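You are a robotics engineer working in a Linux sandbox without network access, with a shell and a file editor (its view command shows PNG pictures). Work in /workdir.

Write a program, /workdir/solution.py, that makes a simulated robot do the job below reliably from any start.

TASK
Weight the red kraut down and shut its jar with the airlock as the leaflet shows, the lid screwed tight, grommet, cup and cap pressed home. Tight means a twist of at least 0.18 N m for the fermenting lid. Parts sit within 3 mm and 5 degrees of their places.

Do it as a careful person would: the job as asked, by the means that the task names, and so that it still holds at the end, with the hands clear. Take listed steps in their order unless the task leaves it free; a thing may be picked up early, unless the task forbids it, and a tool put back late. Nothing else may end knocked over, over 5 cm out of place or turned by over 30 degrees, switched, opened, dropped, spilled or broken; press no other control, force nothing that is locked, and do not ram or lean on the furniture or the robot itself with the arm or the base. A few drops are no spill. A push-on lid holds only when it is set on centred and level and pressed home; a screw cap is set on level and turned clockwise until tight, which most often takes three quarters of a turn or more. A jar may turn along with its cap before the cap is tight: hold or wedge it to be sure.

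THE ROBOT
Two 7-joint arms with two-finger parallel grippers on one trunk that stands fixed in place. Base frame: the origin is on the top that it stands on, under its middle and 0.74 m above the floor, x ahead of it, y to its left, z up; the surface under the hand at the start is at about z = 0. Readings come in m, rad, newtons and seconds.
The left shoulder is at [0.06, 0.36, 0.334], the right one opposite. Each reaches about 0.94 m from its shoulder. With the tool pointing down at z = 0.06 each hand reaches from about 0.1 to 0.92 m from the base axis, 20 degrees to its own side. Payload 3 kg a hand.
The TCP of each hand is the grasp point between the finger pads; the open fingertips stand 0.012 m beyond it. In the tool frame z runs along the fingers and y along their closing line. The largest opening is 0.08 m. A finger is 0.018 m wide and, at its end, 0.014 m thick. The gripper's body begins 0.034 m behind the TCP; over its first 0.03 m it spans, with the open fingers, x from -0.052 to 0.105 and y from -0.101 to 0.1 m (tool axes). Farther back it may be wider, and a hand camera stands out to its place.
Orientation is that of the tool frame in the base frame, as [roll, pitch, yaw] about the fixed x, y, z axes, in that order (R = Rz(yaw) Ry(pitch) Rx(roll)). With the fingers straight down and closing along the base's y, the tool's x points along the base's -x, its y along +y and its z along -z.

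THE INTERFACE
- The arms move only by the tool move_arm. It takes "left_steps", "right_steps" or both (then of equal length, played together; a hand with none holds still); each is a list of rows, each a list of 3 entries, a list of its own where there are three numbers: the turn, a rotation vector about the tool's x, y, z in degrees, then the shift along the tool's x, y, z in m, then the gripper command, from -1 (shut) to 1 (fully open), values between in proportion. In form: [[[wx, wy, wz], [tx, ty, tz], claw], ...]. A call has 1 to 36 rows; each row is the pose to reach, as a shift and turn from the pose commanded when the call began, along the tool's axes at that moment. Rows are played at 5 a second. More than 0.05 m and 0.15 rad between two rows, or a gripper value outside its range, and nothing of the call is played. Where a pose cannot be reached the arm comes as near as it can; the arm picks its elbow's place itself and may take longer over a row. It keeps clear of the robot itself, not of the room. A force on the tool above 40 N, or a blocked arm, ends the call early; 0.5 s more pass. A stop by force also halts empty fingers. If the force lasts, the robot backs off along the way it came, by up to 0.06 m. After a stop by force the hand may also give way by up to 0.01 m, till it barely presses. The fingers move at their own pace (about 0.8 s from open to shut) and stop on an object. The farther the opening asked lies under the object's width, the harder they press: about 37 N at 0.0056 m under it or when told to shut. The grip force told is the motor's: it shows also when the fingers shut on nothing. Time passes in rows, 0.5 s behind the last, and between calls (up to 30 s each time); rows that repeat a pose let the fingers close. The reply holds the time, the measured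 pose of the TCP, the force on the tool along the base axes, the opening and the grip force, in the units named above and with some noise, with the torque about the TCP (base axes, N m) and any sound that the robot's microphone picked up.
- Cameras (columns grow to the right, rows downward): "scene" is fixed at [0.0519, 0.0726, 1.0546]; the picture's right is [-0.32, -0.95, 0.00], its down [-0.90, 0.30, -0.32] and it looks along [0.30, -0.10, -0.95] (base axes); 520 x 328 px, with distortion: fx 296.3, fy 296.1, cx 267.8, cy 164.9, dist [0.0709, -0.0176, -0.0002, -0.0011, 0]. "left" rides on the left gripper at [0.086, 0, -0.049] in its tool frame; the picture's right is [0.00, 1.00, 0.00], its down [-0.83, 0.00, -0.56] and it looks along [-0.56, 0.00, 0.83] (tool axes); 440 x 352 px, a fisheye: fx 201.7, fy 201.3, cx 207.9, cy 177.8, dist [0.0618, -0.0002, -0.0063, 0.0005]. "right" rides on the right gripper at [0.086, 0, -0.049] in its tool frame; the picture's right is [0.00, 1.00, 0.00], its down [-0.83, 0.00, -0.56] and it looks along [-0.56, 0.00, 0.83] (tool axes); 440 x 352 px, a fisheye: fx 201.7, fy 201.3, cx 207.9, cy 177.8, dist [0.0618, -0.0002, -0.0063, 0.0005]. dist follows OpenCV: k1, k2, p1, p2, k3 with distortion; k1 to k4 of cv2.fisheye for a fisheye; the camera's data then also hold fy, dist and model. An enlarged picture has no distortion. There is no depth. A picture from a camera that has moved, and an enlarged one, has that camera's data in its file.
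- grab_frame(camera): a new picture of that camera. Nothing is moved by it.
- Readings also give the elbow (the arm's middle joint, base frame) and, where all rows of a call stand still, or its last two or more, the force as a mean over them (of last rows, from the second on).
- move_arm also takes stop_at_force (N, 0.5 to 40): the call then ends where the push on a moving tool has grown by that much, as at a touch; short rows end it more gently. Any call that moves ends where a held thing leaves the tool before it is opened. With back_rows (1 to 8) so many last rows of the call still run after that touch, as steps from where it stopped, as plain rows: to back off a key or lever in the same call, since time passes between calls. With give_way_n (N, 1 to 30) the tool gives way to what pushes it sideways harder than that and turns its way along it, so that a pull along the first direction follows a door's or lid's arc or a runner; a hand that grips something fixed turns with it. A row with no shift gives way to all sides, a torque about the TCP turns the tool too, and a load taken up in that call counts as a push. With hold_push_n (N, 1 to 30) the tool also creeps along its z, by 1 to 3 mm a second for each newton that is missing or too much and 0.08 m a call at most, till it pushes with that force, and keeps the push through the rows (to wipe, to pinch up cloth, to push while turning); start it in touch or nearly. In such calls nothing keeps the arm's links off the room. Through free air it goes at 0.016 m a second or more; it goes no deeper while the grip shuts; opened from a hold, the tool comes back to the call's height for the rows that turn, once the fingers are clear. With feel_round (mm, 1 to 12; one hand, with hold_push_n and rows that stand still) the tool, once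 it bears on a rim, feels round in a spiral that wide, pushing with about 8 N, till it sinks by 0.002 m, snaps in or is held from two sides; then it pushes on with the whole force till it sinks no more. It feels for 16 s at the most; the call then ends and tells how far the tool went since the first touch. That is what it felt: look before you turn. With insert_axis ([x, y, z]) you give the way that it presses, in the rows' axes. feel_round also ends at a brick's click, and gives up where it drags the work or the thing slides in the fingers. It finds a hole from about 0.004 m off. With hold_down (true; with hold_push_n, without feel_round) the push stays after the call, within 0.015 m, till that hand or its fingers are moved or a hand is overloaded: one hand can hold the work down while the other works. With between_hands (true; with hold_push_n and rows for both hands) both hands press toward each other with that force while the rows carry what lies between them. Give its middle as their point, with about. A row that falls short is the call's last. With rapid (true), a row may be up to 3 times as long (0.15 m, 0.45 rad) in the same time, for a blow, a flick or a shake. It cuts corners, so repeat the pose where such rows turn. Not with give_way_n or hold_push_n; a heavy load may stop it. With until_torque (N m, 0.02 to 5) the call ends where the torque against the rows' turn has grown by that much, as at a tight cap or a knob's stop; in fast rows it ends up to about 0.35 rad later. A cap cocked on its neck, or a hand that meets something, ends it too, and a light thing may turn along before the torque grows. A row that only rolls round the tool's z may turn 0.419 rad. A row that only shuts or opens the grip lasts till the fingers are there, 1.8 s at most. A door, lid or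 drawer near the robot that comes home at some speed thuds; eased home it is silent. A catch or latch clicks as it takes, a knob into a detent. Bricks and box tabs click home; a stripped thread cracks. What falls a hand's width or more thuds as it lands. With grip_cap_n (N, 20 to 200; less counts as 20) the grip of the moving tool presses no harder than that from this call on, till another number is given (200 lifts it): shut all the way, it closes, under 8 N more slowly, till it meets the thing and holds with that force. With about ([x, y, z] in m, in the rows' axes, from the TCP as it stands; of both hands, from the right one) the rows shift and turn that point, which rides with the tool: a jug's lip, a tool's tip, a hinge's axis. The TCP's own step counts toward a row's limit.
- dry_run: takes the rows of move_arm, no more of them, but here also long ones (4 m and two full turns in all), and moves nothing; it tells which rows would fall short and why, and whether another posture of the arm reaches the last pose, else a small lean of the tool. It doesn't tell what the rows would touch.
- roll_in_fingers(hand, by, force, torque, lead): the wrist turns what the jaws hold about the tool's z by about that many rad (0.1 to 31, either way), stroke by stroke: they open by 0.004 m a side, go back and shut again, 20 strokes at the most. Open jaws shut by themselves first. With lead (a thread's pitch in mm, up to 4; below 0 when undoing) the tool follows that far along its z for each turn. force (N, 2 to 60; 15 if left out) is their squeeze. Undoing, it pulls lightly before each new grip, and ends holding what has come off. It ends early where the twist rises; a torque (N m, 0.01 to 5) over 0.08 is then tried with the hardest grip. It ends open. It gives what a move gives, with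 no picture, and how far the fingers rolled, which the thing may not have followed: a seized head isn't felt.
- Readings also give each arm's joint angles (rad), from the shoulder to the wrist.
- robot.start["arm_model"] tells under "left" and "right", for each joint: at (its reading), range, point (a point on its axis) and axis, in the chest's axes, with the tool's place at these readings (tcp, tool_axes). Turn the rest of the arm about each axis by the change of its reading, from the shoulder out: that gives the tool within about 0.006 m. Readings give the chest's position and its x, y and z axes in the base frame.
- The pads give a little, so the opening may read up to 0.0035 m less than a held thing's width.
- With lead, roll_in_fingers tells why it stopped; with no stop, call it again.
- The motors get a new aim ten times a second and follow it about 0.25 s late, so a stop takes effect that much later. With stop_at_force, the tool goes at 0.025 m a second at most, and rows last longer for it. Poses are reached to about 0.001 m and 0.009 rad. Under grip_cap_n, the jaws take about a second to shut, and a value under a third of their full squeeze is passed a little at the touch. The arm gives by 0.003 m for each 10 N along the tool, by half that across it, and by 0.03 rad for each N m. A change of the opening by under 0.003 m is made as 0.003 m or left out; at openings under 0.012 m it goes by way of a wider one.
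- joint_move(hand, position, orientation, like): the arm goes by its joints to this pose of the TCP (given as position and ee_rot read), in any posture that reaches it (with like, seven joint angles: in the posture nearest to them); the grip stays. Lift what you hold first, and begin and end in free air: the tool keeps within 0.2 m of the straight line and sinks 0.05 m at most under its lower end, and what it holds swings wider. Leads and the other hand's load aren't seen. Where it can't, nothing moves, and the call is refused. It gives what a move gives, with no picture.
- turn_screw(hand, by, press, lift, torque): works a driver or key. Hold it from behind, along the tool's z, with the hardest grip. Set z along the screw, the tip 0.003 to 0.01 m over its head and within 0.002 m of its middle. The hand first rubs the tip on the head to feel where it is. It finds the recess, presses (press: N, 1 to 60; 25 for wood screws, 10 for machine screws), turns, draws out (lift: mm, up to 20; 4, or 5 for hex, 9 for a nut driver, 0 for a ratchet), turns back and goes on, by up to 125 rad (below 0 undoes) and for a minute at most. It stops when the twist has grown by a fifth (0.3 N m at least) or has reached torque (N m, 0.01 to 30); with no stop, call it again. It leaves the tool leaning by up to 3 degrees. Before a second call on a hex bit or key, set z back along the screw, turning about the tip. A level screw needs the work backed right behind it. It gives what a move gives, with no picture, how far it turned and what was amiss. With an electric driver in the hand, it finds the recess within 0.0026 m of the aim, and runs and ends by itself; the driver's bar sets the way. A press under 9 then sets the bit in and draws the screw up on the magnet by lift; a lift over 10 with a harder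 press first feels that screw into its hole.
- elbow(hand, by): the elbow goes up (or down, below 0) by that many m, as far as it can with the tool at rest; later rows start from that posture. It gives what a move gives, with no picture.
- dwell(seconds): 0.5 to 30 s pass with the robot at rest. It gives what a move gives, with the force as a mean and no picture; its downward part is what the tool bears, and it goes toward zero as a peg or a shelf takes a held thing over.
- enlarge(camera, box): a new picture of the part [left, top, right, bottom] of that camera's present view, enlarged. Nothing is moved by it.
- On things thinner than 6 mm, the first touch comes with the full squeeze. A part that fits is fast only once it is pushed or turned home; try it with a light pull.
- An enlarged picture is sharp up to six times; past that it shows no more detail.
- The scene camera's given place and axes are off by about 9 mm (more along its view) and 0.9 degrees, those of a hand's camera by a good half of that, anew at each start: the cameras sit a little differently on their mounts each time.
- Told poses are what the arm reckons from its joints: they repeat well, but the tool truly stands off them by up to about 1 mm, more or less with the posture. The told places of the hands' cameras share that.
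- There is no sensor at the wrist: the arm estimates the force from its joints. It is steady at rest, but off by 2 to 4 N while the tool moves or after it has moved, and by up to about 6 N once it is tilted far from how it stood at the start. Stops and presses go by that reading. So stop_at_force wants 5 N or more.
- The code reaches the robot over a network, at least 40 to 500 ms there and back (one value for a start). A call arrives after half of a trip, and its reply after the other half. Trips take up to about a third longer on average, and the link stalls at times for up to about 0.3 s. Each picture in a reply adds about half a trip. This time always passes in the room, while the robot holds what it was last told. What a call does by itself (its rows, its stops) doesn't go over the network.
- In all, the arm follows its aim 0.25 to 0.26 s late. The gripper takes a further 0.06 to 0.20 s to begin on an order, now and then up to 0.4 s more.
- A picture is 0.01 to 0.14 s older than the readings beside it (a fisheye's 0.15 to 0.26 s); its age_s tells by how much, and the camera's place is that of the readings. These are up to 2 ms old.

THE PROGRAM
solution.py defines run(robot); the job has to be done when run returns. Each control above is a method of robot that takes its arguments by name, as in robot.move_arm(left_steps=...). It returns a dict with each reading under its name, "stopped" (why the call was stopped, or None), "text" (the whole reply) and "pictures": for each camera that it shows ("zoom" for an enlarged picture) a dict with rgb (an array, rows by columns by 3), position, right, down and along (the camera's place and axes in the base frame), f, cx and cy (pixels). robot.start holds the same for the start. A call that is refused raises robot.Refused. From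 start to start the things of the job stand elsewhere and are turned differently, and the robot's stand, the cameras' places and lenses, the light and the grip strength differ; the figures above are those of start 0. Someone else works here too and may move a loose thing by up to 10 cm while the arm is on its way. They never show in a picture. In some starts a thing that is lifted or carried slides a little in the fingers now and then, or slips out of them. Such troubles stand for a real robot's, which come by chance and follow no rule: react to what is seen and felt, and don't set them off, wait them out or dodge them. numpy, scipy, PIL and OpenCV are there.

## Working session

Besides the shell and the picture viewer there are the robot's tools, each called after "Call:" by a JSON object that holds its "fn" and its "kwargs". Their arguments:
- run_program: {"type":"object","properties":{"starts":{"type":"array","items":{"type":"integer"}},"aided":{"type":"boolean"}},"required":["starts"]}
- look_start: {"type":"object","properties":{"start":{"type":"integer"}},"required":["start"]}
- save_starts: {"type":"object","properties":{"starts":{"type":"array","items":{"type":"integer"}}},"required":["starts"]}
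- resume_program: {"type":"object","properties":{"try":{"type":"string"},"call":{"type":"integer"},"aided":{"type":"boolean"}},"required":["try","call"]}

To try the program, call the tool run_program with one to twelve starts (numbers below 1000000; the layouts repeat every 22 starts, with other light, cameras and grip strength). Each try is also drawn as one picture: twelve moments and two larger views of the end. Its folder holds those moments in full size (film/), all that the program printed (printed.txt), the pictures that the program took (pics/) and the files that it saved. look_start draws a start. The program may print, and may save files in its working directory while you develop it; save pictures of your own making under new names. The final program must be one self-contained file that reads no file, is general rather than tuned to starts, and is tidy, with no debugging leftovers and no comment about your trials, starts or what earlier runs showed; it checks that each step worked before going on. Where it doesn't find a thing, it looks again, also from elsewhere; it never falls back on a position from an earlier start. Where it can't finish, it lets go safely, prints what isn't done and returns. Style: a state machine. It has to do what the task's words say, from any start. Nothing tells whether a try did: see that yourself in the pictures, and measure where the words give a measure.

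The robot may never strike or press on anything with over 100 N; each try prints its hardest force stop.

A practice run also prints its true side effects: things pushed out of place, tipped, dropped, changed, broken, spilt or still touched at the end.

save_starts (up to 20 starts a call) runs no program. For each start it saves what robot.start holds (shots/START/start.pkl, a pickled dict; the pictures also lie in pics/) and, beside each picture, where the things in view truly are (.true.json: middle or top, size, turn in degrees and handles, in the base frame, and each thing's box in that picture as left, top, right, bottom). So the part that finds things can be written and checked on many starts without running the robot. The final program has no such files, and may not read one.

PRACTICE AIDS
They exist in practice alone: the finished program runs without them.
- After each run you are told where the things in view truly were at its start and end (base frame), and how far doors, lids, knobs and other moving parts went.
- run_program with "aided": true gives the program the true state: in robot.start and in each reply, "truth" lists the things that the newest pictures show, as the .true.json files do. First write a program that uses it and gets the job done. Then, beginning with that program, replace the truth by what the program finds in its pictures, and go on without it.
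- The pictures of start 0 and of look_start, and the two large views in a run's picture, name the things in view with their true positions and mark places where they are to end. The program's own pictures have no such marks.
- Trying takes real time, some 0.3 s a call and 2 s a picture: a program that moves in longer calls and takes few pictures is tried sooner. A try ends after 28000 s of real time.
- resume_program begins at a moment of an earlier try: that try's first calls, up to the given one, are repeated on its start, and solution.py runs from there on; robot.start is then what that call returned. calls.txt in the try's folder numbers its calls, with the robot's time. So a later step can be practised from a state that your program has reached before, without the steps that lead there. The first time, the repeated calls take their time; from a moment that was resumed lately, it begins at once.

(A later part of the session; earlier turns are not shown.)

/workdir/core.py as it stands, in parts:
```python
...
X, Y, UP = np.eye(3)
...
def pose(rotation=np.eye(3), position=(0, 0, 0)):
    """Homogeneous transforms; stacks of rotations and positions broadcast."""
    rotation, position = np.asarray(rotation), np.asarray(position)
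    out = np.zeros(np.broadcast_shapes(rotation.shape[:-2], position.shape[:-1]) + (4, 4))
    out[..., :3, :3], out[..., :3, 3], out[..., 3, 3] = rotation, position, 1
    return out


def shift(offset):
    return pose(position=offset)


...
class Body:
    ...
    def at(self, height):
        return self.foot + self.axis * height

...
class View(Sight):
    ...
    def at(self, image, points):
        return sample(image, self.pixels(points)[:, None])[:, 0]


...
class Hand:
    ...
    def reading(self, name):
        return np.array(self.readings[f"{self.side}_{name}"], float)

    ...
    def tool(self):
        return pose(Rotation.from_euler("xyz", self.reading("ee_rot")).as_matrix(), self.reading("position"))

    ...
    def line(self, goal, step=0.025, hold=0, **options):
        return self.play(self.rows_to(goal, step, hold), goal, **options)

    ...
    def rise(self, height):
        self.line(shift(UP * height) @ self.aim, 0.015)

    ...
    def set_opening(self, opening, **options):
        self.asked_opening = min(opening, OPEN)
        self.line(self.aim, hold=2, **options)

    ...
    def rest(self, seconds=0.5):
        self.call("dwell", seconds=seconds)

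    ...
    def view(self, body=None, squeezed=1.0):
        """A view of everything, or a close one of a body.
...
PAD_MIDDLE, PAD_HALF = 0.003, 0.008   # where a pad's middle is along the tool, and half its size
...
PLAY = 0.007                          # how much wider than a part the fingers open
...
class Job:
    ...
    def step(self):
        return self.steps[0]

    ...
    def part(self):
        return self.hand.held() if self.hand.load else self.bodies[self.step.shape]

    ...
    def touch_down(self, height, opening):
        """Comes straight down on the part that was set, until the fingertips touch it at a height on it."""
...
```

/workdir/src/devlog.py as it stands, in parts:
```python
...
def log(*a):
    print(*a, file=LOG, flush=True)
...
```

```bash
cd /workdir && cat src/p5_lookout.py; cat src/devlog.py; cat build.py
```

```text
# ---------------------------------------------------------------- looking

class Lookout:
    """Looks for things and measures them, and keeps the rig's knowledge of the table up to date."""

    SURVEY = ((0.33, 0.3), (0.26, 0.1), (0.36, 0.42))       # x and outward y of each hand
    MOVED = 0.13                                            # how far off a moved thing is looked for
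    TABLE = (0, BOARD)                                      # levels of the table and of the boards

    def __init__(self, rig):
        self.rig, self.bodies = rig, rig.bodies
        self.leaflet = self.ground = None
        self.stack = [JAR]                                  # the jar and the parts that are home on it
        self.measured = set()                               # shapes whose pose is more than a sighting

    @property
    def guide(self):
        """The part of the stack whose edges show best where it stands."""
        return LID if LID in self.stack else JAR

    def hiding(self, place, *but, within=0.15):
        """What may hide a place from a camera."""
        return [self.leaflet] + [
            body for shape, body in self.bodies.items() if shape not in but
            and (shape in self.stack or shape in self.measured) and norm(body.foot[:2] - place[:2]) < within]

    def loose(self):
        held = [hand.load.shape for hand in self.rig.hands if hand.load]
        return [shape for shape in (*PARTS, STAND) if shape not in self.stack + held]

    def stack_points(self):
        return np.vstack([self.bodies[shape].points() for shape in self.stack])

    def on_jar(self, body):
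        return norm((body.middle - self.bodies[JAR].foot)[:2]) < 1.5 * JAR.radius and body.middle[2] > 0.07

    def survey(self):
        """Looks over the whole table with both hands, from other places each time; returns the views."""
        rig, views = self.rig, []
        for hand in sorted(rig.hands, key=lambda hand: hand is not rig.busy):
            rig.take_turn(hand)
            for x, y in self.SURVEY:
                jitter = rig.rng.uniform(-1, 1, 3) * [0.05, 0.04, 0.012] * bool(self.ground)
                yaws = np.array([0, 15, -15, 35, -35])
                places = [x, hand.outward * y, 0.33] + jitter + np.outer([0, 0.04], UP)[:, None]
                tools = pose(pointing_down(yaws, 22), places).reshape(-1, 4, 4)
                rig.go(hand, tools, np.r_[abs(yaws) / 15, abs(yaws) / 15 + 3])
                if not hand.calibrated and not hand.load:
                    hand.calibrate_camera()
                views.append(hand.view())
        self.leaflet = Leaflet.find(views) or self.leaflet
        if not self.leaflet or not all(hand.calibrated for hand in rig.hands):
            raise Setback("the leaflet or the fingers are not made out")
        self.find_stack(views, (0.3, 0), 0.3)
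        self.ground = Ground(views, [self.leaflet, self.bodies[JAR]])
        rig.fixtures = np.vstack([self.leaflet.points(), self.ground.points()])
        for shape in self.loose():
            old = self.bodies.get(shape)
            for place in self.sight(shape, views)[:1]:
                if not old or (norm(old.middle - place) > 0.03 and not self.on_jar(old)):
                    self.suppose(Body(shape, [*place[:2], BOARD]))
        return views

    def suppose(self, body):
        """Notes where a thing probably is."""
        self.bodies[body.shape] = body
        self.measured.discard(body.shape)

    def know(self, body):
        """Notes where a thing has been measured. A lid that is down round the neck has the jar right under it."""
        if body.shape is LID and self.on_jar(body) and body.foot[2] < JAR.height - 0.004 and body.tilt < 4:
            self.move_stack(body.foot - self.bodies[JAR].foot)
        self.bodies[body.shape] = body
        self.measured.add(body.shape)

    def sight(self, shape, views, centre=(0.38, 0), span=(0.32, 0.65), level=0.025):
        """Places on a level where the views suggest the shape."""
        return sightings(shape, views, centre, span, level, self.hiding(np.zeros(3), shape, within=np.inf))

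    def find_stack(self, views, centre, span):
        """Finds the jar by the topmost broad things in it or on it, and moves the stack there."""
        jar, known = self.bodies.get(JAR, Body(JAR, np.zeros(3))), JAR in self.bodies
        broad = [self.bodies[shape] for shape in PARTS if shape in self.bodies and shape.radius > 0.03]
        marks = [jar, *(body for body in broad if body.shape in self.stack)][-1:]
        marks += [body for body in broad if body.shape not in self.stack and self.on_jar(body)]
        others, offsets = [self.leaflet], []
        for mark in marks:
            places = sightings(mark.shape, views, centre, span, 0.11 if mark is jar else mark.middle[2], others)
            if any(norm(place[:2] - mark.foot[:2]) < 0.012 for place in places[:1]):
                return
            guide = mark if mark.shape is LID else jar
            fits = list(filter(None, [known and measure(guide, views, STANDING, others)]))
            if fits and guide.shape is LID:
                return
            fits += [slide(guide.moved(shift((place - mark.foot) * [1, 1, 0])), views, 0.03, others)
                     for place in places[:2]]
            share = 0.3 if guide is jar else 0.53
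            offsets += [(merit(body, views, others, share), body.foot - guide.foot) for body in fits]
        score, offset = max(offsets, key=lambda entry: entry[0], default=(-np.inf, None))
        if score < (0 if known else -9):
            raise Setback("the jar is not found")
        self.bodies[JAR] = jar
        self.move_stack(offset)

    def move_stack(self, offset):
        """Shifts the jar over the table, with all that is on it."""
        for shape in [shape for shape, body in self.bodies.items() if shape in self.stack or self.on_jar(body)]:
            self.bodies[shape] = self.bodies[shape].moved(shift(offset * [1, 1, 0]))

    def look_at(self, body, distance, leans, earlier=(), hands=None):
        """Aims a camera at a body, from another side than the earlier views; returns the hand."""
        rig = self.rig
        yaw, lean = grid(np.arange(0, 360, 15), leans).T
        others = self.hiding(body.middle, body.shape, within=0.25)
        marks = body.points()[::len(body.shape.points) // 24]
        ways = []
        for hand in hands or rig.hands:
            tools = pose(pointing_down(yaw, lean), body.middle) @ shift(-carry(hand.mount, UP[None] * distance)[0])
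            eyes = (tools @ hand.mount)[:, :3, 3]
            bearing = unit((eyes - body.middle) * [1, 1, 0])
            costs = 0.05 * abs(lean - leans[0]) + 8 * np.array(
                [Sight(hand.lens, tool, hand.mount, OPEN).covered(marks, others).mean() for tool in tools])
            for view in earlier:
                costs += 3 * np.maximum(bearing @ unit(view.eye - body.middle), 0)
            if earlier:
                costs += 10 * norm(body.axis[:2]) * (1 - abs(unit(eyes - body.middle) @ body.axis))
            ways += [(*way, hand) for way in itertools.islice(rig.ranked(hand, tools, costs, each=1), 4)]
        trouble = NoWay(f"no camera can be aimed at the {body.shape.name}")
        for _, _, posture, hand in sorted(ways, key=lambda way: way[0] + 2 * (way[3] is not rig.busy)):
            try:
                rig.take_turn(hand)
                rig.travel(hand, posture)
                hand.rest()
                return hand
            except NoWay as no_way:
                trouble = no_way
        raise trouble

    def find(self, seat):
        """Measures the part for a seat: where it was last seen, or else wherever a new survey suggests it."""
        shape, last = seat.shape, self.bodies.get(seat.shape)
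        if last and self.on_jar(last):
            if self.inspect(last, seat):
                return
            last = Body(shape, [*last.foot[:2], BOARD])
        with contextlib.suppress(NoWay):
            if last and self.inspect(last):
                return
        self.bodies.pop(shape, None)
        known = self.bodies[JAR].foot
        for place in self.sight(shape, self.survey()):
            with contextlib.suppress(NoWay):
                if self.inspect(Body(shape, [*place[:2], BOARD])):
                    return
        seat = seat.moved(shift(self.bodies[JAR].foot - known))
        self.suppose(seat)
        if not self.inspect(seat, seat):
            del self.bodies[shape]
            raise Setback("it is not found")

    def inspect(self, body, seat=None):
        """Looks closely for a part on the table or, given its seat, on the jar; tells whether it is there."""
        shape = body.shape
        self.measured.discard(shape)
        wide = [self.look_at(body, 0.24, (25, 10, 40)).view()]
        if seat:
            self.find_stack(wide, body.middle, self.MOVED)
            levels = min(seat.foot[2], JAR.height), self.stack_points()[:, 2].max()
            places = self.sight(shape, wide, self.bodies[JAR].foot, JAR.radius, levels[1] + 0.005)
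        else:
            levels, places = self.TABLE, self.sight(shape, wide, body.middle, self.MOVED)
        for place in places[:2]:
            body = identify(shape, wide, place, self.hiding(place, shape), levels)[0]
            if overlap(body, wide, self.hiding(place, shape)) > 0.3:
                break
        else:
            return False
        self.bodies[shape], close = body, []
        while len(close) < 4:
            hand = self.look_at(body, 0.17, (0, -10, 15, 30), close or wide)
            close.append(hand.view(body))
            if len(wide) < 2:
                wide.append(hand.view())
            others = self.hiding(body.middle, shape)
            body, margin = identify(shape, close + wide[:1], body.middle, others, levels)
            if not confirmed(body, close[-1:], others):
                if len(close) > 1:
                    return False
            elif margin > 0.013:
                break
        self.know(body)
        self.update_neighbours(body, wide)
        return True

    def update_neighbours(self, part, views):
        for shape in self.loose():
            old = self.bodies.get(shape)
            if shape is part.shape or not old or norm(old.middle - part.middle) > 0.2:
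                continue
            others = self.hiding(old.middle, shape)
            if shape in self.measured and overlap(old, views, others) > 0.5:
                continue
            for place in self.sight(shape, views, old.middle, self.MOVED)[:1]:
                body = identify(shape, views, place, self.hiding(place, shape), self.TABLE)[0]
                if overlap(body, views, self.hiding(place, shape)) > 0.35:
                    self.know(body)

    def measure_load(self, squeezed):
        """Measures how the load sits in the fingers, and which end is which; tells whether it is made out."""
        hand = self.rig.busy
        views, axes = [hand.view(hand.held(), squeezed)], hand.tool[:3, :3]
        prior = stiffness([0.002, 0.0005, 0.003], [1, 4, 1], axes)
        fits = []
        for angle in np.radians([0, 12, -12, 25, -25, 40, -40]):
            guess = hand.load.moved(hand.tool @ pose(turn(Y, angle)))
            body = measure(guess, views, prior, (), 0.012, (axes[:, 0], axes[:, 2]))
            if body:
                swung = degrees_between(body.axis, hand.held().axis)
                fits.append((np.divide(*evidence(body, views)) - 0.003 * swung, body))
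                if fits[0][0] > 0.65:
                    break
        if fits:
            body = max(fits, key=lambda entry: entry[0])[1]
            flipped = Body.around(body.shape, body.middle, -body.axis)
            if merit(flipped, views, share=0.5) > merit(body, views, share=0.5) + 0.016:
                body = flipped
            hand.load = body.moved(inverse(hand.tool))
        return bool(fits)

    def measure_base(self, shape, views):
        """Fits a part of the stack to the views, and moves the whole stack with it; tells whether it is there."""
        old = self.bodies[shape]
        body = measure(old, views, STANDING, self.hiding(old.foot, shape), 0.012)
        if body:
            self.move_stack(body.foot - old.foot)
        return bool(body)

    def measure_set(self, shape):
        """Measures a part that has been set on the jar, and the stack under it, from two sides."""
        body, views, stack_views = self.bodies[shape], [], []
        for leans in ((25, 35, 15), (-5, 5, 15)):
            hand = self.look_at(body, 0.17, leans, views, [self.rig.busy])
            views.append(hand.view(body))
            stack_views.append(hand.view(self.bodies[self.guide]))
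        body = measure(body, views, stiffness(0.004, 4), self.hiding(body.foot, shape), 0.01)
        if not body:
            raise Setback("it is not where it was set")
        self.know(body)
        self.measure_base(self.guide, stack_views)
        self.know(body)


import pickle, time, traceback, sys, types, glob
RESUME = []
np.set_printoptions(precision=1, suppress=True, linewidth=200)
LOG = open('log.txt', 'w'); STORE = []; TRUTH = {}; HOPS = []; FITS = []; PLANS = []; T0 = time.process_time()
def log(*a):
    print(*a, file=LOG, flush=True)
NAMES = {'kraut jar': JAR, 'packing disc': DISC, 'pickling weight': WEIGHT, 'jar seal': SEAL, 'fermenting lid': LID,
         'rubber grommet': GROMMET, 'airlock cup': CUP, 'airlock bell': BELL, 'airlock cap': CAP}
NAME = {v: k for k, v in NAMES.items()}
_call = Hand.call
NCALL = [0]
def call(self, control, **k):
    NCALL[0] += 1
    short = ' '.join((f'{len(v)}r {np.round(v[-1][0], 1)} {np.array(v[-1][1]) * 1e3} c{(v[-1][2] + 1) * 40:.0f}' if a.endswith('_steps') else f'{a}={np.round(v, 3).tolist()}') for a, v in k.items() if a not in ('like', 'orientation', 'hand', 'camera'))
    q0 = self.posture
    try:
        r = _call(self, control, **k)
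        if 'like' in k: HOPS.append((self.side, q0, np.array(k['like']), self.posture))
    except Setback as e:
        if 'like' in k: HOPS.append((self.side, q0, np.array(k['like']), None))
        log(f'  #{NCALL[0]} {self.side} {control} {short} REFUSED {e} {q0.round(2).tolist()} {np.round(k.get("like", 0), 2).tolist()}'); raise
    for th in r.get('truth', []): TRUTH[th['name']] = th
    extra = [l for l in r['text'].split('\n') if not l.startswith(('stops so far', 'left_', 'right_', 'clock', 'chest', 'left joints allow', 'right joints allow'))]
    if control in ('move_arm', 'joint_move', 'roll_in_fingers'):
        dq = f" dq {abs(self.posture - k['like']).max():.2f} q{self.posture}" if 'like' in k else ''
        log(f"  #{NCALL[0]} t{r['clock']:.0f} {self.side[0]} {control[:4]} {short} -> {self.reading('position') * 1e3} F{self.reading('force')} Tz{self.reading('torque')[2]:.2f} w{self.opening * 1e3:.1f} g{self.reading('gripper_force'):.0f}{dq} {' | '.join(extra)[:600]}")
    elif control == 'dry_run' and r.get(f'{self.side} hand would fall short'):
        log(f"  #{NCALL[0]} dry {short} {r['text'][:400]}")
    elif control == 'dwell' and any(extra): log(f"  #{NCALL[0]} dwell {' | '.join(extra)[:300]}")
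    return r
Hand.call = call
_View = View.__init__
def view_init(self, picture, *a):
    _View(self, picture, *a); self.args = (picture, *a)
View.__init__ = view_init
_view = Hand.view
STATE = ['']
def view(self, *a):
    v = _view(self, *a); picture = dict(v.args[0]); picture['rgb'] = cv2.imencode('.png', picture['rgb'])[1]
    STORE.append((STATE[0], self.side, (picture, *v.args[1:5], [plain(b) for b in v.carried]), NCALL[0], dict(TRUTH))); v.number = len(STORE) - 1
    return v
Hand.view = view
def plain(b): return b and ((b.shape.name, b.foot, b.axis) if isinstance(b, Body) else ('leaflet', b.frame))
def report(kind, start, body, views, others, more=''):
    FITS.append((kind, STATE[0], [v.number for v in views], plain(start), plain(body), [plain(o) for o in others]))
    b = body or start; th = TRUTH.get(NAME.get(b.shape)); f, t = evidence(b, views, others)
    log(f"   F{len(FITS) - 1} {kind} {b.shape.name} v{[v.number for v in views]} {'' if body else 'FAILED '}foot {b.foot * 1e3} tilt {b.tilt:.1f} moved {(b.foot - start.foot) * 1e3} {degrees_between(b.axis, start.axis):.1f}deg q{f / t:.2f} o{overlap(b, views, others):.2f}",
        f"err {(b.middle - th['centre']) * 1e3} tilt {th.get('tilt', 0)}" if th and 'centre' in th else '', more)
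_measure, _identify = measure, identify
def measure(body, views, prior, others=(), *a, **k):
    r = _measure(body, views, prior, others, *a, **k); report('measure', body, r, views, others); return r
def identify(shape, views, place, others=(), *a, **k):
    r = _identify(shape, views, place, others, *a, **k); report('identify', Body.around(shape, place, UP), r[0], views, others, f'margin {r[1] * 1e3:.0f}'); return r
import gzip, io
SHAPES = {s.name: s for s in (JAR, STAND, *PARTS)}
def blank(name):
    return globals()[name].__new__(globals()[name])
def save(job, name):
    class P(pickle.Pickler):
        def reducer_override(self, o):
            if type(o).__name__ in ('Job', 'Rig', 'Hand', 'Arm', 'Lookout', 'Body', 'Lens', 'Leaflet', 'Ground', 'View'): return blank, (type(o).__name__,), o.__dict__
            return NotImplemented
        def persistent_id(self, o):
            if o is job.rig.hands[0].robot: return 'robot'
            if o is blank: return 'blank'
            if isinstance(o, Shape): return 'shape:' + o.name
            if isinstance(o, Step): return 'step:' + o.shape.name
            if job.lookout.ground and o is job.lookout.ground.cells: return 'cells'
    job.rig.readings.pop('pictures', None)
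    with gzip.open(f'state_{NCALL[0]}.gz', 'wb', 3) as f: P(f).dump((job, name, NCALL[0], TRUTH))
def restore(robot, path):
    class U(pickle.Unpickler):
        def persistent_load(self, i):
            if i == 'robot': return robot
            if i == 'blank': return blank
            if i == 'cells': return grid(np.arange(230), np.arange(500)) * Ground.CELL + Ground.CORNER
            return SHAPES[i[6:]] if i.startswith('shape:') else next(s for s in STEPS if s.shape.name == i[5:])
    job, name, NCALL[0], truth = U(gzip.open(path)).load(); TRUTH.update(truth); job.__dict__.setdefault('checks', 0); job.rig.__dict__.setdefault('setbacks', 0)
    for h in job.rig.hands: h.sounds = job.rig.__dict__.setdefault('sounds', [])
    return job, name
def wrap(name):
    old = getattr(Job, name)
    def new(self, *a):
        STATE[0] = f"{name} {self.step.shape.name if self.steps else ''}"
        log(f"== {STATE[0]} cpu{time.process_time() - T0:.0f} {a[0] if a else ''}")
        if name in ('find', 'pick', 'set_on', 'press', 'screw', 'check'): save(self, name)
        if name == 'find': log('   truth', ' '.join(f"{NAMES[n].name}:{np.array(t['centre']) * 1e3}t{t.get('tilt')}y{t.get('yaw')}" for n, t in TRUTH.items() if NAMES.get(n) in self.lookout.stack))
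        if name == 'pick': PLANS.append(dict(step=self.step.shape.name, bodies=[plain(b) for b in self.bodies.values()], stack=[s.name for s in self.lookout.stack]))
        return old(self, *a)
    setattr(Job, name, new)
for name in ('prepare', 'find', 'pick', 'examine', 'set_on', 'set_aside', 'fasten', 'press', 'screw', 'check', 'recover', 'note', 'give_up', 'finish'):
    if hasattr(Job, name): wrap(name)
_let_go, _sits, _felt = Job.let_go, Job.sits, Job.felt_above_seat
def where(self): return f"above seat {self.above_seat() * 1e3:.1f} off jar {(self.part.foot - self.bodies[JAR].foot)[:2] * 1e3} tilt {self.part.tilt:.1f}"
def let_go(self):
    log(f"   LETGO {where(self)} lean {degrees_between(self.hand.tool[:3, 2], -UP):.0f}"); _let_go(self)
def sits(self, *a):
    r = _sits(self, *a)
    if self.lookout.on_jar(self.part): log(f"   SITS {self.step.shape.name} {r} {where(self)}")
    return r
def felt(self, h):
    r = _felt(self, h); log(f"   FELT {r * 1e3:.1f}"); return r
Job.let_go, Job.sits, Job.felt_above_seat = let_go, sits, felt
def run(robot):
    try:
        if robot.start['clock'] > 1:
            path = next(p for p in RESUME if abs(restore(robot, p)[0].rig.readings['clock'] - robot.start['clock']) < 3)
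            job, name = restore(robot, path)
            probe(job) if 'probe' in globals() else job.run(getattr(job, name))
        else:
            job = Job(robot); job.run(job.prepare)
    except Exception:
        log(traceback.format_exc()); print(traceback.format_exc()[-600:])
    log(f'cpu{time.process_time() - T0:.0f}'); print(f'calls {NCALL[0]} cpu {time.process_time() - T0:.0f}')
    pickle.dump(dict(store=STORE, hops=HOPS, truth=TRUTH, fits=FITS, plans=PLANS), open('log.pkl', 'wb'))
import sys,glob
# build.py [dev tail files...] [state files (*.gz)...] : solution.py = src/p*.py (+ tails)
src=''.join(open(f).read().strip('\n')+'\n\n\n' for f in sorted(glob.glob('/workdir/src/p[0-9]*.py'))).rstrip('\n')+'\n'
open('/workdir/core.py','w').write(src)
for f in sys.argv[1:]:
    if not f.endswith('.gz'): src+='\n\n'+open('/workdir/src/'+f+'.py').read()
src=src.replace('RESUME = []','RESUME = '+repr(['/workdir/'+f for f in sys.argv[1:] if f.endswith('.gz')]))
compile(src,'solution.py','exec'); open('/workdir/solution.py','w').write(src); print(src.count('\n'),'lines')
```

```bash
cd /workdir && for r in 28 29; do echo "--- $r"; awk '/== press cap/{f=1} f' runs/030_start$r/log.txt | cut -c1-260 | head -50; ls runs/030_start$r/state_* | sort -t_ -k3 -n | tail -4; done
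```

```text
--- 28
== press cap cpu167 
  #792 t1203 l join position=[0.204, -0.068, 0.279] -> [204.3 -68.4 278.8] F[ 1.8 -3.1 -1.4] Tz-0.04 w79.9 g0 dq 0.01 q[ 0.7 -0.3  0.5  2.5  0.2  0.9 -1.5] 
   F123 measure cap v[181] foot [203.6 -68.8 193.1] tilt 0.2 moved [-0.3 -0.3 -0.1] 0.2deg q0.98 o0.94 err [0.6 0.3 0.1] tilt 0 
  #796 t1206 l move 3r [-0.  0. -0.] [0. 0. 0.] c16 -> [203.4 -68.  278.9] F[ 1.4 -2.2 -1.3] Tz-0.03 w16.5 g0 
  #797 t1207 l move 2r [-0.  0. -0.] [-0.4  0.2 44. ] c16 -> [203.2 -68.3 235.1] F[-0.2 -0.3 -2. ] Tz-0.17 w16.5 g0 
  #799 t1210 l move 5r [-0.  0. -0.] [ 0.  0. 14.] c16 stop_at_force=6 -> [203.3 -68.7 230.5] F[ 0.4 -0.3 -0.4] Tz-0.18 w16.5 g0 stopped in row 4 (left hand): the force on the tool changed by as much as was asked; the commanded pose now lies on the row's line,
  #800 t1212 l move 9r [-0.  0. -0.] [0. 0. 0.] c16 hold_push_n=8 -> [203.6 -69.1 230.2] F[-2.   0.3  7.8] Tz-0.17 w16.5 g0 
  #801 t1215 l move 9r [0. 0. 0.] [0. 0. 0.] c16 hold_push_n=14 -> [203.7 -69.1 230. ] F[-2.5  2.2 13.5] Tz-0.20 w16.5 g1 
  #802 t1217 l move 9r [0. 0. 0.] [0. 0. 0.] c16 hold_push_n=20 -> [203.7 -69.5 229. ] F[-2.3  1.7 18.3] Tz-0.19 w16.8 g2 heard: snap, pop
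  #804 t1222 l move 9r [0. 0. 0.] [0. 0. 0.] c16 hold_push_n=26 -> [203.7 -69.7 228.9] F[-0.8  3.5 25.9] Tz-0.18 w16.8 g2 
  #806 t1228 l move 9r [0. 0. 0.] [0. 0. 0.] c16 hold_push_n=30 -> [203.9 -70.  228.9] F[-1.1  6.  30.4] Tz-0.19 w16.8 g2 
   FELT 1.0
  #808 t1232 l move 5r [0. 0. 0.] [  0.   0. -10.] c16 -> [203.9 -69.6 229. ] F[ 2.1 -2.3  6. ] Tz-0.20 w16.8 g2 
  #809 t1233 l move 3r [0. 0. 0.] [  0.    0.1 -30. ] c16 -> [203.5 -68.8 256.5] F[-0.2 -0.8 -1.3] Tz-0.24 w16.5 g0 
  #810 t1235 l move 3r [0. 0. 0.] [0. 0. 0.] c80 -> [203.5 -68.8 256.3] F[-0.2 -0.8 -1.3] Tz-0.24 w79.9 g0 
== check cap cpu167 
  #811 t1238 l join position=[0.221, -0.063, 0.266] -> [220.2 -62.5 266.7] F[ 2.5 -1.2 -1.6] Tz-0.21 w79.9 g0 dq 0.03 q[ 0.7 -0.2  0.5  2.4  0.3  1.  -0.2] 
  #812 t1240 l join position=[0.235, -0.063, 0.284] -> [234.6 -62.8 284.2] F[ 1.5 -1.3 -0.7] Tz-0.28 w79.9 g0 dq 0.07 q[ 0.6 -0.2  0.4  2.4  0.5  1.1  1. ] 
  #816 t1245 l join position=[0.225, -0.062, 0.285] -> [224.6 -62.3 284.7] F[ 1.3 -1.7 -1.5] Tz-0.14 w79.9 g0 dq 0.03 q[ 0.7 -0.2  0.4  2.4  0.4  1.  -0.6] 
  #817 t1248 l join position=[0.215, -0.066, 0.289] -> [215.9 -65.7 288.7] F[ 1.4 -1.2 -1.8] Tz-0.15 w79.9 g0 dq 0.01 q[ 0.7 -0.2  0.5  2.4  0.2  1.  -2.1] 
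   F124 measure cap v[182, 184] foot [204.1 -69.5 192.1] tilt 0.5 moved [ 0.5 -0.7 -1.1] 0.3deg q0.91 o0.97 err [1.1 0.6 0.1] tilt 0 
   F125 measure lid v[183, 185] foot [203.6 -68.7 110.2] tilt 0.1 moved [ 0.4 -0.   1.2] 0.1deg q0.75 o0.94 err [0.6 0.3 2.2] tilt 0 
   SITS cap True above seat 0.3 off jar [ 0.5 -0.8] tilt 0.5
== finish  cpu168 
  #821 t1252 l join position=[0.396, 0.18, 0.343] -> [396.2 180.2 343.4] F[ 1.2 -1.2 -1.6] Tz0.00 w79.9 g0 dq 0.03 q[ 0.3 -0.5  0.2  2.5 -0.   1.2 -1.6] 
  #822 t1254 l join position=[0.36, 0.45, 0.38] -> [359.5 450.4 380.2] F[-1.7 -0.9 -1.8] Tz-0.04 w79.9 g0 dq 0.01 q[-0.1 -0.7 -0.1  2.6 -0.3  1.4 -1.1] 
cpu168
runs/030_start28/state_766.gz
runs/030_start28/state_782.gz
runs/030_start28/state_791.gz
runs/030_start28/state_810.gz
--- 29
== press cap cpu88 
  #570 t865 l join position=[0.312, 0.011, 0.278] -> [312.8  10.8 278.2] F[-1.7  1.2  0.4] Tz0.02 w79.6 g0 dq 0.01 q[ 0.5 -0.3  0.4  2.5  0.2  0.9 -1.5] 
   F100 measure cap v[132] foot [312.5  11.  192.2] tilt 0.5 moved [ 0.4 -0.5 -0. ] 0.2deg q0.97 o0.77 err [-0.4 -0.1 -1.8] tilt 0 
  #574 t869 l move 3r [ 0.  0. -0.] [0. 0. 0.] c16 -> [312.7  10.8 278.1] F[-1.6  1.1  0.3] Tz0.03 w16.6 g0 
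  #575 t870 l move 2r [ 0.  0. -0.] [-0.1  0.6 44. ] c16 -> [312.5  10.3 233.6] F[-1.1  3.   1.5] Tz0.09 w16.6 g0 
  #577 t873 l move 5r [ 0.  0. -0.] [ 0.  0. 14.] c16 stop_at_force=6 -> [312.8  10.1 230. ] F[-1.8  3.2  2.5] Tz0.06 w16.6 g0 stopped in row 3 (left hand): the force on the tool changed by as much as was asked; the commanded pose now lies on the row's line, a
  #578 t876 l move 9r [ 0.  0. -0.] [0. 0. 0.] c16 hold_push_n=8 -> [312.6   9.9 229.9] F[-1.3  3.6  6.4] Tz0.05 w16.6 g0 
  #579 t878 l move 9r [0. 0. 0.] [0. 0. 0.] c16 hold_push_n=14 -> [313.2   9.9 229.6] F[-3.2  3.5 15. ] Tz0.05 w16.6 g0 
  #580 t881 l move 9r [0. 0. 0.] [0. 0. 0.] c16 hold_push_n=20 -> [313.1   9.6 229.5] F[-3.9  6.2 19.8] Tz0.05 w16.6 g0 
  #581 t883 l move 9r [0. 0. 0.] [0. 0. 0.] c16 hold_push_n=26 -> [313.3   9.8 228.5] F[-5.6  8.8 27.2] Tz0.01 w16.6 g1 heard: snap, pop
  #583 t888 l move 9r [0. 0. 0.] [0. 0. 0.] c16 hold_push_n=30 -> [313.7   9.6 228.4] F[-7.1  8.4 29.6] Tz0.00 w16.6 g0 
   FELT 0.6
  #585 t893 l move 5r [0. 0. 0.] [  0.   0. -10.] c16 -> [313.3   9.9 228.7] F[-0.8  2.9  5.4] Tz-0.01 w16.6 g0 
  #586 t894 l move 2r [0. 0. 0.] [  0.   0. -30.] c16 -> [312.9  10.6 256.7] F[-1.4  3.7 -0.4] Tz0.04 w16.6 g0 
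  #587 t896 l move 3r [0. 0. 0.] [0. 0. 0.] c80 -> [313.   10.5 256.9] F[-1.3  3.6 -0.3] Tz0.03 w79.6 g0 
== check cap cpu88 
  #588 t898 l join position=[0.284, 0.006, 0.298] -> [284.1   6.1 297.3] F[ 0.6  3.7 -0.9] Tz-0.01 w79.6 g0 dq 0.02 q[ 0.6 -0.5  0.5  2.7 -0.2  0.7 -1.9] 
  #592 t902 l join position=[0.325, -0.008, 0.299] -> [325.   -8.2 299.7] F[-2.6  2.3 -0.6] Tz0.01 w79.6 g0 dq 0.03 q[ 0.5 -0.2  0.5  2.4  0.1  1.1 -3.1] 
   F101 measure cap v[133, 135] foot [312.6  11.2 191.2] tilt 2.0 moved [ 0.1  0.3 -1.1] 1.3deg q0.91 o0.95 err [-0.1 -0.1 -0.9] tilt 0 
   F102 measure lid v[134, 136] foot [312.7  11.  109.2] tilt 0.2 moved [0.1 0.  0.2] 0.2deg q0.83 o0.95 err [-0.3 -0.   1.2] tilt 0 
   SITS cap True above seat -0.6 off jar [-0.1  0.3] tilt 2.0
== finish  cpu89 
  #596 t907 l join position=[0.419, 0.231, 0.351] -> [419.5 231.3 351.3] F[-1.8  2.2 -1.4] Tz0.04 w79.6 g0 dq 0.02 q[ 0.2 -0.5  0.2  2.5 -0.1  1.2 -2.1] 
  #597 t909 l join position=[0.36, 0.45, 0.38] -> [359.9 450.  379.8] F[-0.3  1.2 -0.3] Tz0.12 w79.6 g0 dq 0.01 q[-0.1 -0.7 -0.1  2.6 -0.3  1.4 -1.1] 
cpu89
runs/030_start29/state_541.gz
runs/030_start29/state_561.gz
runs/030_start29/state_569.gz
runs/030_start29/state_587.gz
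```

```bash
cd /workdir; ls runs | tail -30
```

```text
026_start0
026_start1
026_start10
026_start11
026_start12
026_start14
026_start17
026_start2
026_start3
026_start4
026_start7
026_start8
027_start13
027_start15
027_start16
027_start18
027_start19
027_start22
027_start23
027_start39
028_start23
029_start23
030_start24
030_start25
030_start27
030_start28
030_start29
030_start31
030_start34
030_start36
```

```bash
cd /workdir && for d in runs/02[5-9]_* runs/030_*; do [ -f $d/log.txt ] && awk -v d=$d '/^== /{s=$2" "$3} /heard:/{ if ($0 ~ /pop/) {print d, s, substr($0,1,210)} }' $d/log.txt; done | cut -c1-260
```

```text
runs/025_start6 press cap   #626 t940 r move 9r [0. 0. 0.] [0. 0. 0.] c16 hold_push_n=20 -> [201.8 -64.2 230.2] F[-3.3 -4.5 21.1] Tz-0.01 w16.3 g0 heard: snap, pop
runs/025_start9 press cap   #595 t857 r move 9r [0. 0. 0.] [0. 0. 0.] c16 hold_push_n=26 -> [307.4   5.4 228.4] F[-4.3 -7.1 25.6] Tz-0.06 w16.7 g0 heard: snap, pop
runs/026_start10 press cap   #837 t1082 l move 9r [0. 0. 0.] [0. 0. 0.] c16 hold_push_n=14 -> [364.4  17.1 229.1] F[-2.6 -1.2 12.9] Tz0.03 w16.5 g0 heard: snap, pop
runs/026_start11 press cap   #974 t1376 r move 9r [0. 0. 0.] [0. 0. 0.] c16 hold_push_n=14 -> [309.4  25.4 229.1] F[-2.  -2.3 14. ] Tz0.01 w15.8 g0 heard: snap, pop
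runs/026_start14 press cap   #687 t969 l move 9r [0. 0. 0.] [0. 0. 0.] c16 hold_push_n=20 -> [ 264.1 -123.1  228.7] F[-2.3  2.4 19.4] Tz0.37 w16.0 g1 heard: snap, pop
runs/026_start2 pick grommet   #944 t1376 l move 4r [0. 0. 0.] [ -2.8   0.  -19.8] c24 -> [206.2 -14.2 184.4] F[-0.6 -1.3 -0.6] Tz-0.12 w26.9 g10 heard: pop
runs/026_start7 press cap   #614 t1045 l move 9r [0. 0. 0.] [0. 0. 0.] c16 hold_push_n=14 -> [313.1   8.8 228.9] F[-2.8  2.5 15.4] Tz0.02 w15.8 g1 heard: snap, pop
runs/027_start15 pick cap   #741 t1057 l move 10r [0. 0. 0.] [ -0.2   0.1 -20. ] c0 stop_at_force=11 -> [291.8 -26.8 211.7] F[0.3 0.3 0.3] Tz-0.05 w41.7 g20 heard: pop | stopped in row 4 (left hand): the force on the tool changed by as 
runs/027_start16 press cap   #697 t992 l move 9r [0. 0. 0.] [0. 0. 0.] c16 hold_push_n=20 -> [ 343.1 -112.4  228.8] F[-1.7  3.9 19.8] Tz0.13 w16.3 g0 heard: snap, pop
runs/027_start23 press cap   #722 t1144 l move 3r [0. 0. 0.] [  0.1   0.1 -40. ] c16 -> [272.9 -41.5 258.2] F[0.8 0.1 0.7] Tz0.03 w15.4 g0 heard: pop
runs/028_start23    #720 t1140 l move 9r [0. 0. 0.] [0. 0. 0.] c16 hold_push_n=20 -> [273.  -42.3 228.7] F[-2.7  4.2 19.4] Tz0.05 w15.7 g0 heard: snap, pop
runs/029_start23 pull    #738 t1174 l move 3r [0. 0. 0.] [ 0. -0.  5.] c0 stop_at_force=6 -> [273.1 -41.5 201.1] F[ 0.3 -0.5  0.9] Tz-0.10 w42.0 g20 heard: pop | stopped in row 3 (left hand): the force on the tool changed by as much 
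runs/030_start28 press cap   #802 t1217 l move 9r [0. 0. 0.] [0. 0. 0.] c16 hold_push_n=20 -> [203.7 -69.5 229. ] F[-2.3  1.7 18.3] Tz-0.19 w16.8 g2 heard: snap, pop
runs/030_start29 press cap   #581 t883 l move 9r [0. 0. 0.] [0. 0. 0.] c16 hold_push_n=26 -> [313.3   9.8 228.5] F[-5.6  8.8 27.2] Tz0.01 w16.6 g1 heard: snap, pop
```

```bash
cd /workdir && cat runs/028_start23/log.txt | cut -c1-250 | head -70; ls runs/030_start28 | head -20; cat runs/030_start28/printed.txt
```

```text
  #710 t1125 l join position=[0.273, -0.042, 0.279] -> [272.6 -41.8 279.1] F[0.  0.2 0.9] Tz-0.07 w79.8 g0 dq 0.02 q[ 0.6 -0.2  0.5  2.5  0.1  0.9 -1.6] 
   F0 measure cap v[0] foot [272.6 -41.6 192.6] tilt 0.5 moved [-0.  -0.2 -0.1] 0.2deg q0.97 o0.83 err [-0.3  0.3 -0.4] tilt 0 
  #714 t1129 l move 3r [-0.  0.  0.] [0. 0. 0.] c16 -> [272.7 -41.7 279. ] F[-0.1  0.4  1.2] Tz-0.07 w15.4 g0 
  #715 t1130 l move 2r [-0.  0.  0.] [-0.1  0.2 44. ] c16 -> [272.7 -42.2 234.5] F[0.4 0.  1.1] Tz-0.03 w15.4 g0 
  #717 t1132 l move 5r [-0.  0.  0.] [ 0.  0. 14.] c16 stop_at_force=6 -> [272.6 -42.  230.2] F[0.8 0.6 1.7] Tz0.00 w15.4 g0 stopped in row 4 (left hand): the force on the tool changed by as much as was asked; the commanded pose now lies on the row's
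  #718 t1135 l move 9r [-0.  0.  0.] [0. 0. 0.] c16 hold_push_n=8 -> [272.9 -42.5 230. ] F[0.1 1.7 7.5] Tz-0.01 w15.7 g0 
  #719 t1138 l move 9r [0. 0. 0.] [0. 0. 0.] c16 hold_push_n=14 -> [273.1 -42.3 229.9] F[-1.1  1.7 12.6] Tz-0.01 w15.7 g0 
  #720 t1140 l move 9r [0. 0. 0.] [0. 0. 0.] c16 hold_push_n=20 -> [273.  -42.3 228.7] F[-2.7  4.2 19.4] Tz0.05 w15.7 g0 heard: snap, pop
  #721 dwell heard: snap
      rest z228.7 F[-2.4  4.1 19.4]
      rest z228.7 F[-2.5  4.3 20. ]
  #723 t1147 l move 1r [0. 0. 0.] [ 0.  0. -1.] c16 -> [273.  -42.3 228.7] F[-1.9  3.5 17.4] Tz0.04 w15.7 g0 
      rest z228.7 F[-2.   3.5 17.4]
  #725 t1149 l move 1r [0. 0. 0.] [ 0.  0. -1.] c16 -> [273.  -42.3 228.7] F[-1.6  3.1 15.1] Tz0.05 w15.7 g0 
      rest z228.7 F[-1.3  2.7 14.9]
  #727 t1152 l move 1r [0. 0. 0.] [ 0.  0. -1.] c16 -> [273.  -42.3 228.8] F[-1.1  2.2 12.5] Tz0.05 w15.7 g1 
      rest z228.8 F[-1.   2.2 12.5]
  #729 t1154 l move 1r [0. 0. 0.] [ 0.  0. -1.] c16 -> [273.  -42.2 228.8] F[-0.6  1.1 10.1] Tz0.05 w15.7 g0 
      rest z228.8 F[-0.7  1.4 10. ]
  #731 t1156 l move 1r [0. 0. 0.] [ 0.  0. -1.] c16 -> [273.  -42.2 228.8] F[-0.4  1.4 10.2] Tz0.06 w15.7 g0 
      rest z228.8 F[-0.6  1.5 10.1]
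  #733 t1158 l move 1r [0. 0. 0.] [ 0.  0. -1.] c16 -> [273.  -42.1 228.9] F[0.5 0.  5.3] Tz0.04 w15.7 g0 
      rest z228.9 F[0.4 0.1 5.3]
  #735 t1160 l move 1r [0. 0. 0.] [ 0.  0. -1.] c16 -> [273.  -42.  228.9] F[0.4 0.1 5.4] Tz0.05 w15.7 g0 
      rest z228.9 F[ 0.4 -0.1  5.2]
  #737 t1162 l move 1r [0. 0. 0.] [ 0.  0. -1.] c16 -> [273.  -42.2 228.9] F[0.9 0.9 3.3] Tz0.03 w15.7 g1 
      rest z228.9 F[0.7 1.  3.5]
  #739 t1165 l move 1r [0. 0. 0.] [ 0.  0. -1.] c16 -> [273.  -42.2 228.9] F[1.2 0.5 0.9] Tz0.03 w15.4 g0 
      rest z228.9 F[1.1 0.7 0.8]
  #741 t1167 l move 1r [0. 0. 0.] [ 0.  0. -1.] c16 -> [272.8 -42.2 230.2] F[1.2 0.7 0.2] Tz-0.03 w15.4 g0 
      rest z230.2 F[1.5 0.7 0.3]
  #743 t1169 l move 2r [0. 0. 0.] [  0.    0.1 -30. ] c16 -> [273.1 -41.8 260.9] F[ 1.   0.3 -0.8] Tz-0.11 w15.4 g0 
   TRUTH ck bell:[273. -42. 191.]t0 ing lid:[273. -42. 128.]t0 grommet:[273. -42. 149.]t0 ock cup:[273. -42. 174.]t0 ock cap:[273. -42. 204.]t0
== pull
  #745 t1171 l move 3r [0. 0. 0.] [0. 0. 0.] c49 -> [273.1 -42.  260.6] F[ 1.   0.2 -0.9] Tz-0.11 w48.4 g0 
  #746 t1174 l move 12r [0. 0. 0.] [ 0.  -0.8 56.9] c49 stop_at_force=8 -> [272.6 -41.  203.3] F[-0.7  0.   0.8] Tz0.01 w48.4 g0 
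  #747 t1176 l move 3r [0. 0. 0.] [0. 0. 0.] c0 grip_cap_n=20 -> [273.1 -41.7 203.4] F[1.9 0.1 0.7] Tz0.04 w42.0 g19 
      rest z203.4 F[ 1.9 -0.1  0.9]
  #749 t1179 l move 2r [0. 0. 0.] [ 0.  0. -1.] c0 -> [273.2 -41.6 203.4] F[ 0.2 -1.5  0.8] Tz0.01 w42.0 g19 
      rest z203.4 F[ 0.  -1.9  0.6]
  #751 t1182 l move 1r [0. 0. 0.] [ 0.  0. -1.] c0 -> [273.2 -41.6 203.4] F[ 0.3 -1.6 -1.7] Tz0.01 w42.0 g19 
      rest z203.4 F[-0.7 -0.6 -2.4]
  #753 t1184 l move 2r [0. 0. 0.] [ 0.  0. -1.] c0 -> [273.2 -41.6 203.5] F[-0.3 -0.9 -5.6] Tz0.00 w42.0 g20 
      rest z203.5 F[-0.7 -0.3 -5.8]
  #755 t1186 l move 1r [0. 0. 0.] [ 0.  0. -1.] c0 -> [273.2 -41.4 203.6] F[-0.5 -0.4 -8.7] Tz0.02 w42.0 g19 
      rest z203.6 F[-0.3 -0.2 -9. ]
  #757 t1188 l move 2r [0. 0. 0.] [ 0.  0. -1.] c0 -> [272.5 -40.9 203.8] F[ -0.9   0.6 -11.5] Tz-0.01 w42.0 g19 
      rest z203.9 F[ -0.6   0.5 -11.8]
  #759 t1191 l move 1r [0. 0. 0.] [ 0.  0. -1.] c0 -> [272.4 -40.8 205.2] F[ -0.9   0.7 -12.2] Tz-0.07 w42.0 g19 
      rest z205.1 F[ -0.8   0.6 -12.3]
  #761 t1193 l move 2r [0. 0. 0.] [ 0.  0. -1.] c0 -> [272.4 -40.8 205.1] F[ -0.8   0.7 -12.3] Tz-0.08 w42.0 g19 
      rest z205.1 F[ -0.5   0.6 -12.4]
  #763 t1195 l move 1r [0. 0. 0.] [ 0.  0. -1.] c0 -> [272.4 -41.5 207.1] F[ -0.5   0.6 -15.2] Tz-0.02 w42.0 g19 
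      rest z206.9 F[ -0.9   1.1 -15. ]
  #765 t1198 l move 2r [0. 0. 0.] [ 0.  0. -1.] c0 -> [272.1 -41.  207.3] F[ -0.8   1.1 -15.3] Tz-0.03 w42.0 g19 
      rest z207.3 F[ -0.7   1.  -15.2]
  #767 t1201 l move 5r [0. 0. 0.] [ 0. -0.  9.] c0 stop_at_force=6 -> [272.2 -41.1 203.7] F[-1.6  3.1 -2.9] Tz0.07 w42.0 g18 
  #768 t1202 l move 3r [0. 0. 0.] [0. 0. 0.] c49 -> [272.2 -41.  203.7] F[-0.4  1.3 -0.3] Tz0.07 w49.0 g0 
  #769 t1204 l move 3r [0. 0. 0.] [  0.    0.1 -40. ] c49 -> [272.3 -41.  243.4] F[ 0.6 -0.1  1. ] Tz-0.05 w49.0 g0 
   TRUTH ck bell:[272. -41. 191.]t0 ing lid:[272. -41. 128.]t0 grommet:[272. -41. 149.]t0 ock cup:[272. -41. 174.]t0 ock cap:[272. -41. 204.]t0
== stepwise
  #771 t1206 l move 3r [0. 0. 0.] [0. 0. 0.] c16 -> [272.4 -41.  243.2] F[0.7 0.1 1. ] Tz-0.05 w16.0 g0 
  #772 t1207 l move 1r [0. 0. 0.] [ 0.  0. 17.] c16 -> [272.  -41.1 228.9] F[-1.4  3.6  7.4] Tz0.02 w16.2 g0 
Traceback (most recent call last):
  File "solution.py", line 2002, in run
    probe(job) if 'probe' in globals() else job.run(getattr(job, name))
    ~~~~~^^^^^
  File "solution.py", line 2044, in probe
    log('== stepwise'); down(job)
                        ~~~~^^^^^
calls.txt
film
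film.png
log.pkl
log.txt
pics
printed.txt
solution.py
state_100.gz
state_113.gz
state_129.gz
state_138.gz
state_145.gz
state_158.gz
state_175.gz
state_184.gz
state_199.gz
state_209.gz
state_219.gz
state_232.gz
cup: there is no room to grip it
bell: the fingers did not close on it
bell: no hand can get there
bell: it does not go down to its seat
bell: it does not go down to its seat
Done: the kraut is weighted down and the jar is shut with its airlock.
calls 822 cpu 168
```

```bash
cd /workdir && cat runs/0*/log.txt | grep -o "heard: [a-z, ]*" | sort | uniq -c | sort -rn | head -20; tail -5 runs/030_start28/calls.txt; sed -n 800,812p runs/030_start28/calls.txt | cut -c1-160
```

```text
     73 heard: snap
     10 heard: snap, pop
     10 heard: snap 
      2 heard: pop 
      2 heard: pop
818 1249.2 s dwell
819 1249.4 s enlarge
820 1249.6 s enlarge
821 1251.8 s joint_move
822 1253.6 s joint_move
800 1212.4 s move_arm
801 1214.9 s move_arm
802 1217.3 s move_arm
803 1220.0 s dwell
804 1222.5 s move_arm
805 1225.2 s dwell
806 1227.6 s move_arm
807 1230.3 s dwell
808 1232.0 s move_arm
809 1233.2 s move_arm
810 1235.1 s move_arm
811 1237.8 s joint_move
812 1240.3 s joint_move
```

```bash
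cd /workdir && cat > src/probe.py <<'EOF'
def tr(hand):
    hand.view()
    log('   TRUTH', ' '.join(f"{n[-7:]}:{np.array(t['centre']) * 1e3}t{t.get('tilt')}" for n, t in TRUTH.items() if any(k in n for k in ('cap', 'cup', 'grommet', 'bell', 'lid'))))
def listen(hand, s=1.5):
    hand.rest(s); log(f"      rest z{hand.tool[2,3]*1e3:.1f} F{hand.reading('force')}")
def pull(job, force):
    hand = job.hand; job.width = job.step.width
    hand.set_opening(job.width + PLAY)
    goal = pose(hand.aim[:3, :3], job.part.at(0.016) + UP * PAD_MIDDLE)
    hand.line(goal, 0.005, stop_at_force=8)
    hand.set_opening(0, grip_cap_n=20); listen(hand)
    for i in range(force):
        r = hand.line(shift(UP * 0.001) @ hand.aim, 0.001); listen(hand, 0.5)
        if 'pop' in r['text'] or hand.tool[2, 3] - goal[2, 3] > 0.003: break
    hand.line(goal, 0.002, stop_at_force=6)
    hand.set_opening(job.width + PLAY); hand.rise(0.04); tr(hand)
def probe(job):
    hand = job.hand
    log('== pull'); pull(job, 4)
    log('== again')
    job.touch_down(*job.step.press)
    for f in (8, 14, 20, 26):
        hand.line(hand.aim, hold=8, hold_push_n=f); listen(hand, 1)
    hand.line(shift(UP * 0.01) @ hand.aim, 0.002)
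    hand.rise(0.03); log(hand.sounds)
    log('== pull'); pull(job, 4)
EOF
python3 build.py devlog probe runs/030_start28/state_810.gz runs/030_start29/state_587.gz
```

```text
2062 lines
```

Call:
{"fn": "resume_program", "kwargs": {"try": "030_start29", "call": 587, "aided": true}}

```text
start 29: the program ran to its end; ended at 973 s after 52 calls; force stops 0; side effects: none; picture: runs/031_start29/film.png
truly, at the start (base frame, m): kraut jar middle [0.312, 0.011, 0.061], turned 165.0 degrees; packing disc middle [0.191, 0.287, 0.025], turned 105.0 degrees; pickling weight middle [0.155, 0.182, 0.022], turned -93.0 degrees; jar seal middle [0.339, 0.224, 0.015], turned 116.0 degrees; airlock bell middle [0.447, -0.154, 0.029], turned 75.0 degrees; fermenting lid middle [0.24, -0.2, 0.03], turned -90.0 degrees; rubber grommet middle [0.344, -0.322, 0.02], turned -167.0 degrees; airlock cup middle [0.359, -0.21, 0.028], turned -47.0 degrees; airlock cap middle [0.457, -0.264, 0.023], turned -52.0 degrees; kraut jar leaflet middle [0.57, 0.0, 0.133], turned -90.0 degrees; kraut jar parts board middle [0.315, -0.23, 0.015], turned -90.0 degrees; kraut jar parts board middle [0.315, 0.23, 0.005], turned -90.0 degrees
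truly, at the end (base frame, m): kraut jar middle [0.313, 0.011, 0.061], turned 166.0 degrees; packing disc middle [0.314, 0.011, 0.103], turned -172.0 degrees; pickling weight middle [0.314, 0.011, 0.106], turned -74.0 degrees; fermenting lid middle [0.313, 0.011, 0.128], turned 144.0 degrees; rubber grommet middle [0.313, 0.011, 0.15], turned -131.0 degrees; airlock cup middle [0.313, 0.011, 0.175], turned -38.0 degrees; airlock cap middle [0.313, 0.011, 0.205], turned -21.0 degrees; kraut jar leaflet middle [0.57, 0.0, 0.133], turned -90.0 degrees; kraut jar parts board middle [0.315, 0.23, 0.005], turned -90.0 degrees; kraut jar parts board middle [0.315, -0.23, 0.015], turned -90.0 degrees; blue t-shirt middle [0.285, -0.566, 0.028], its own corners (two of the hem, then the upper outer ends) [[0.222, -0.548, 0.002], [0.251, -0.635, 0.002], [0.281, -0.662, 0.001], [0.241, -0.484, 0.001]], the middle of its top edge [0.385, -0.587, 0.002], 20% lying open
calls 639 cpu 1
```

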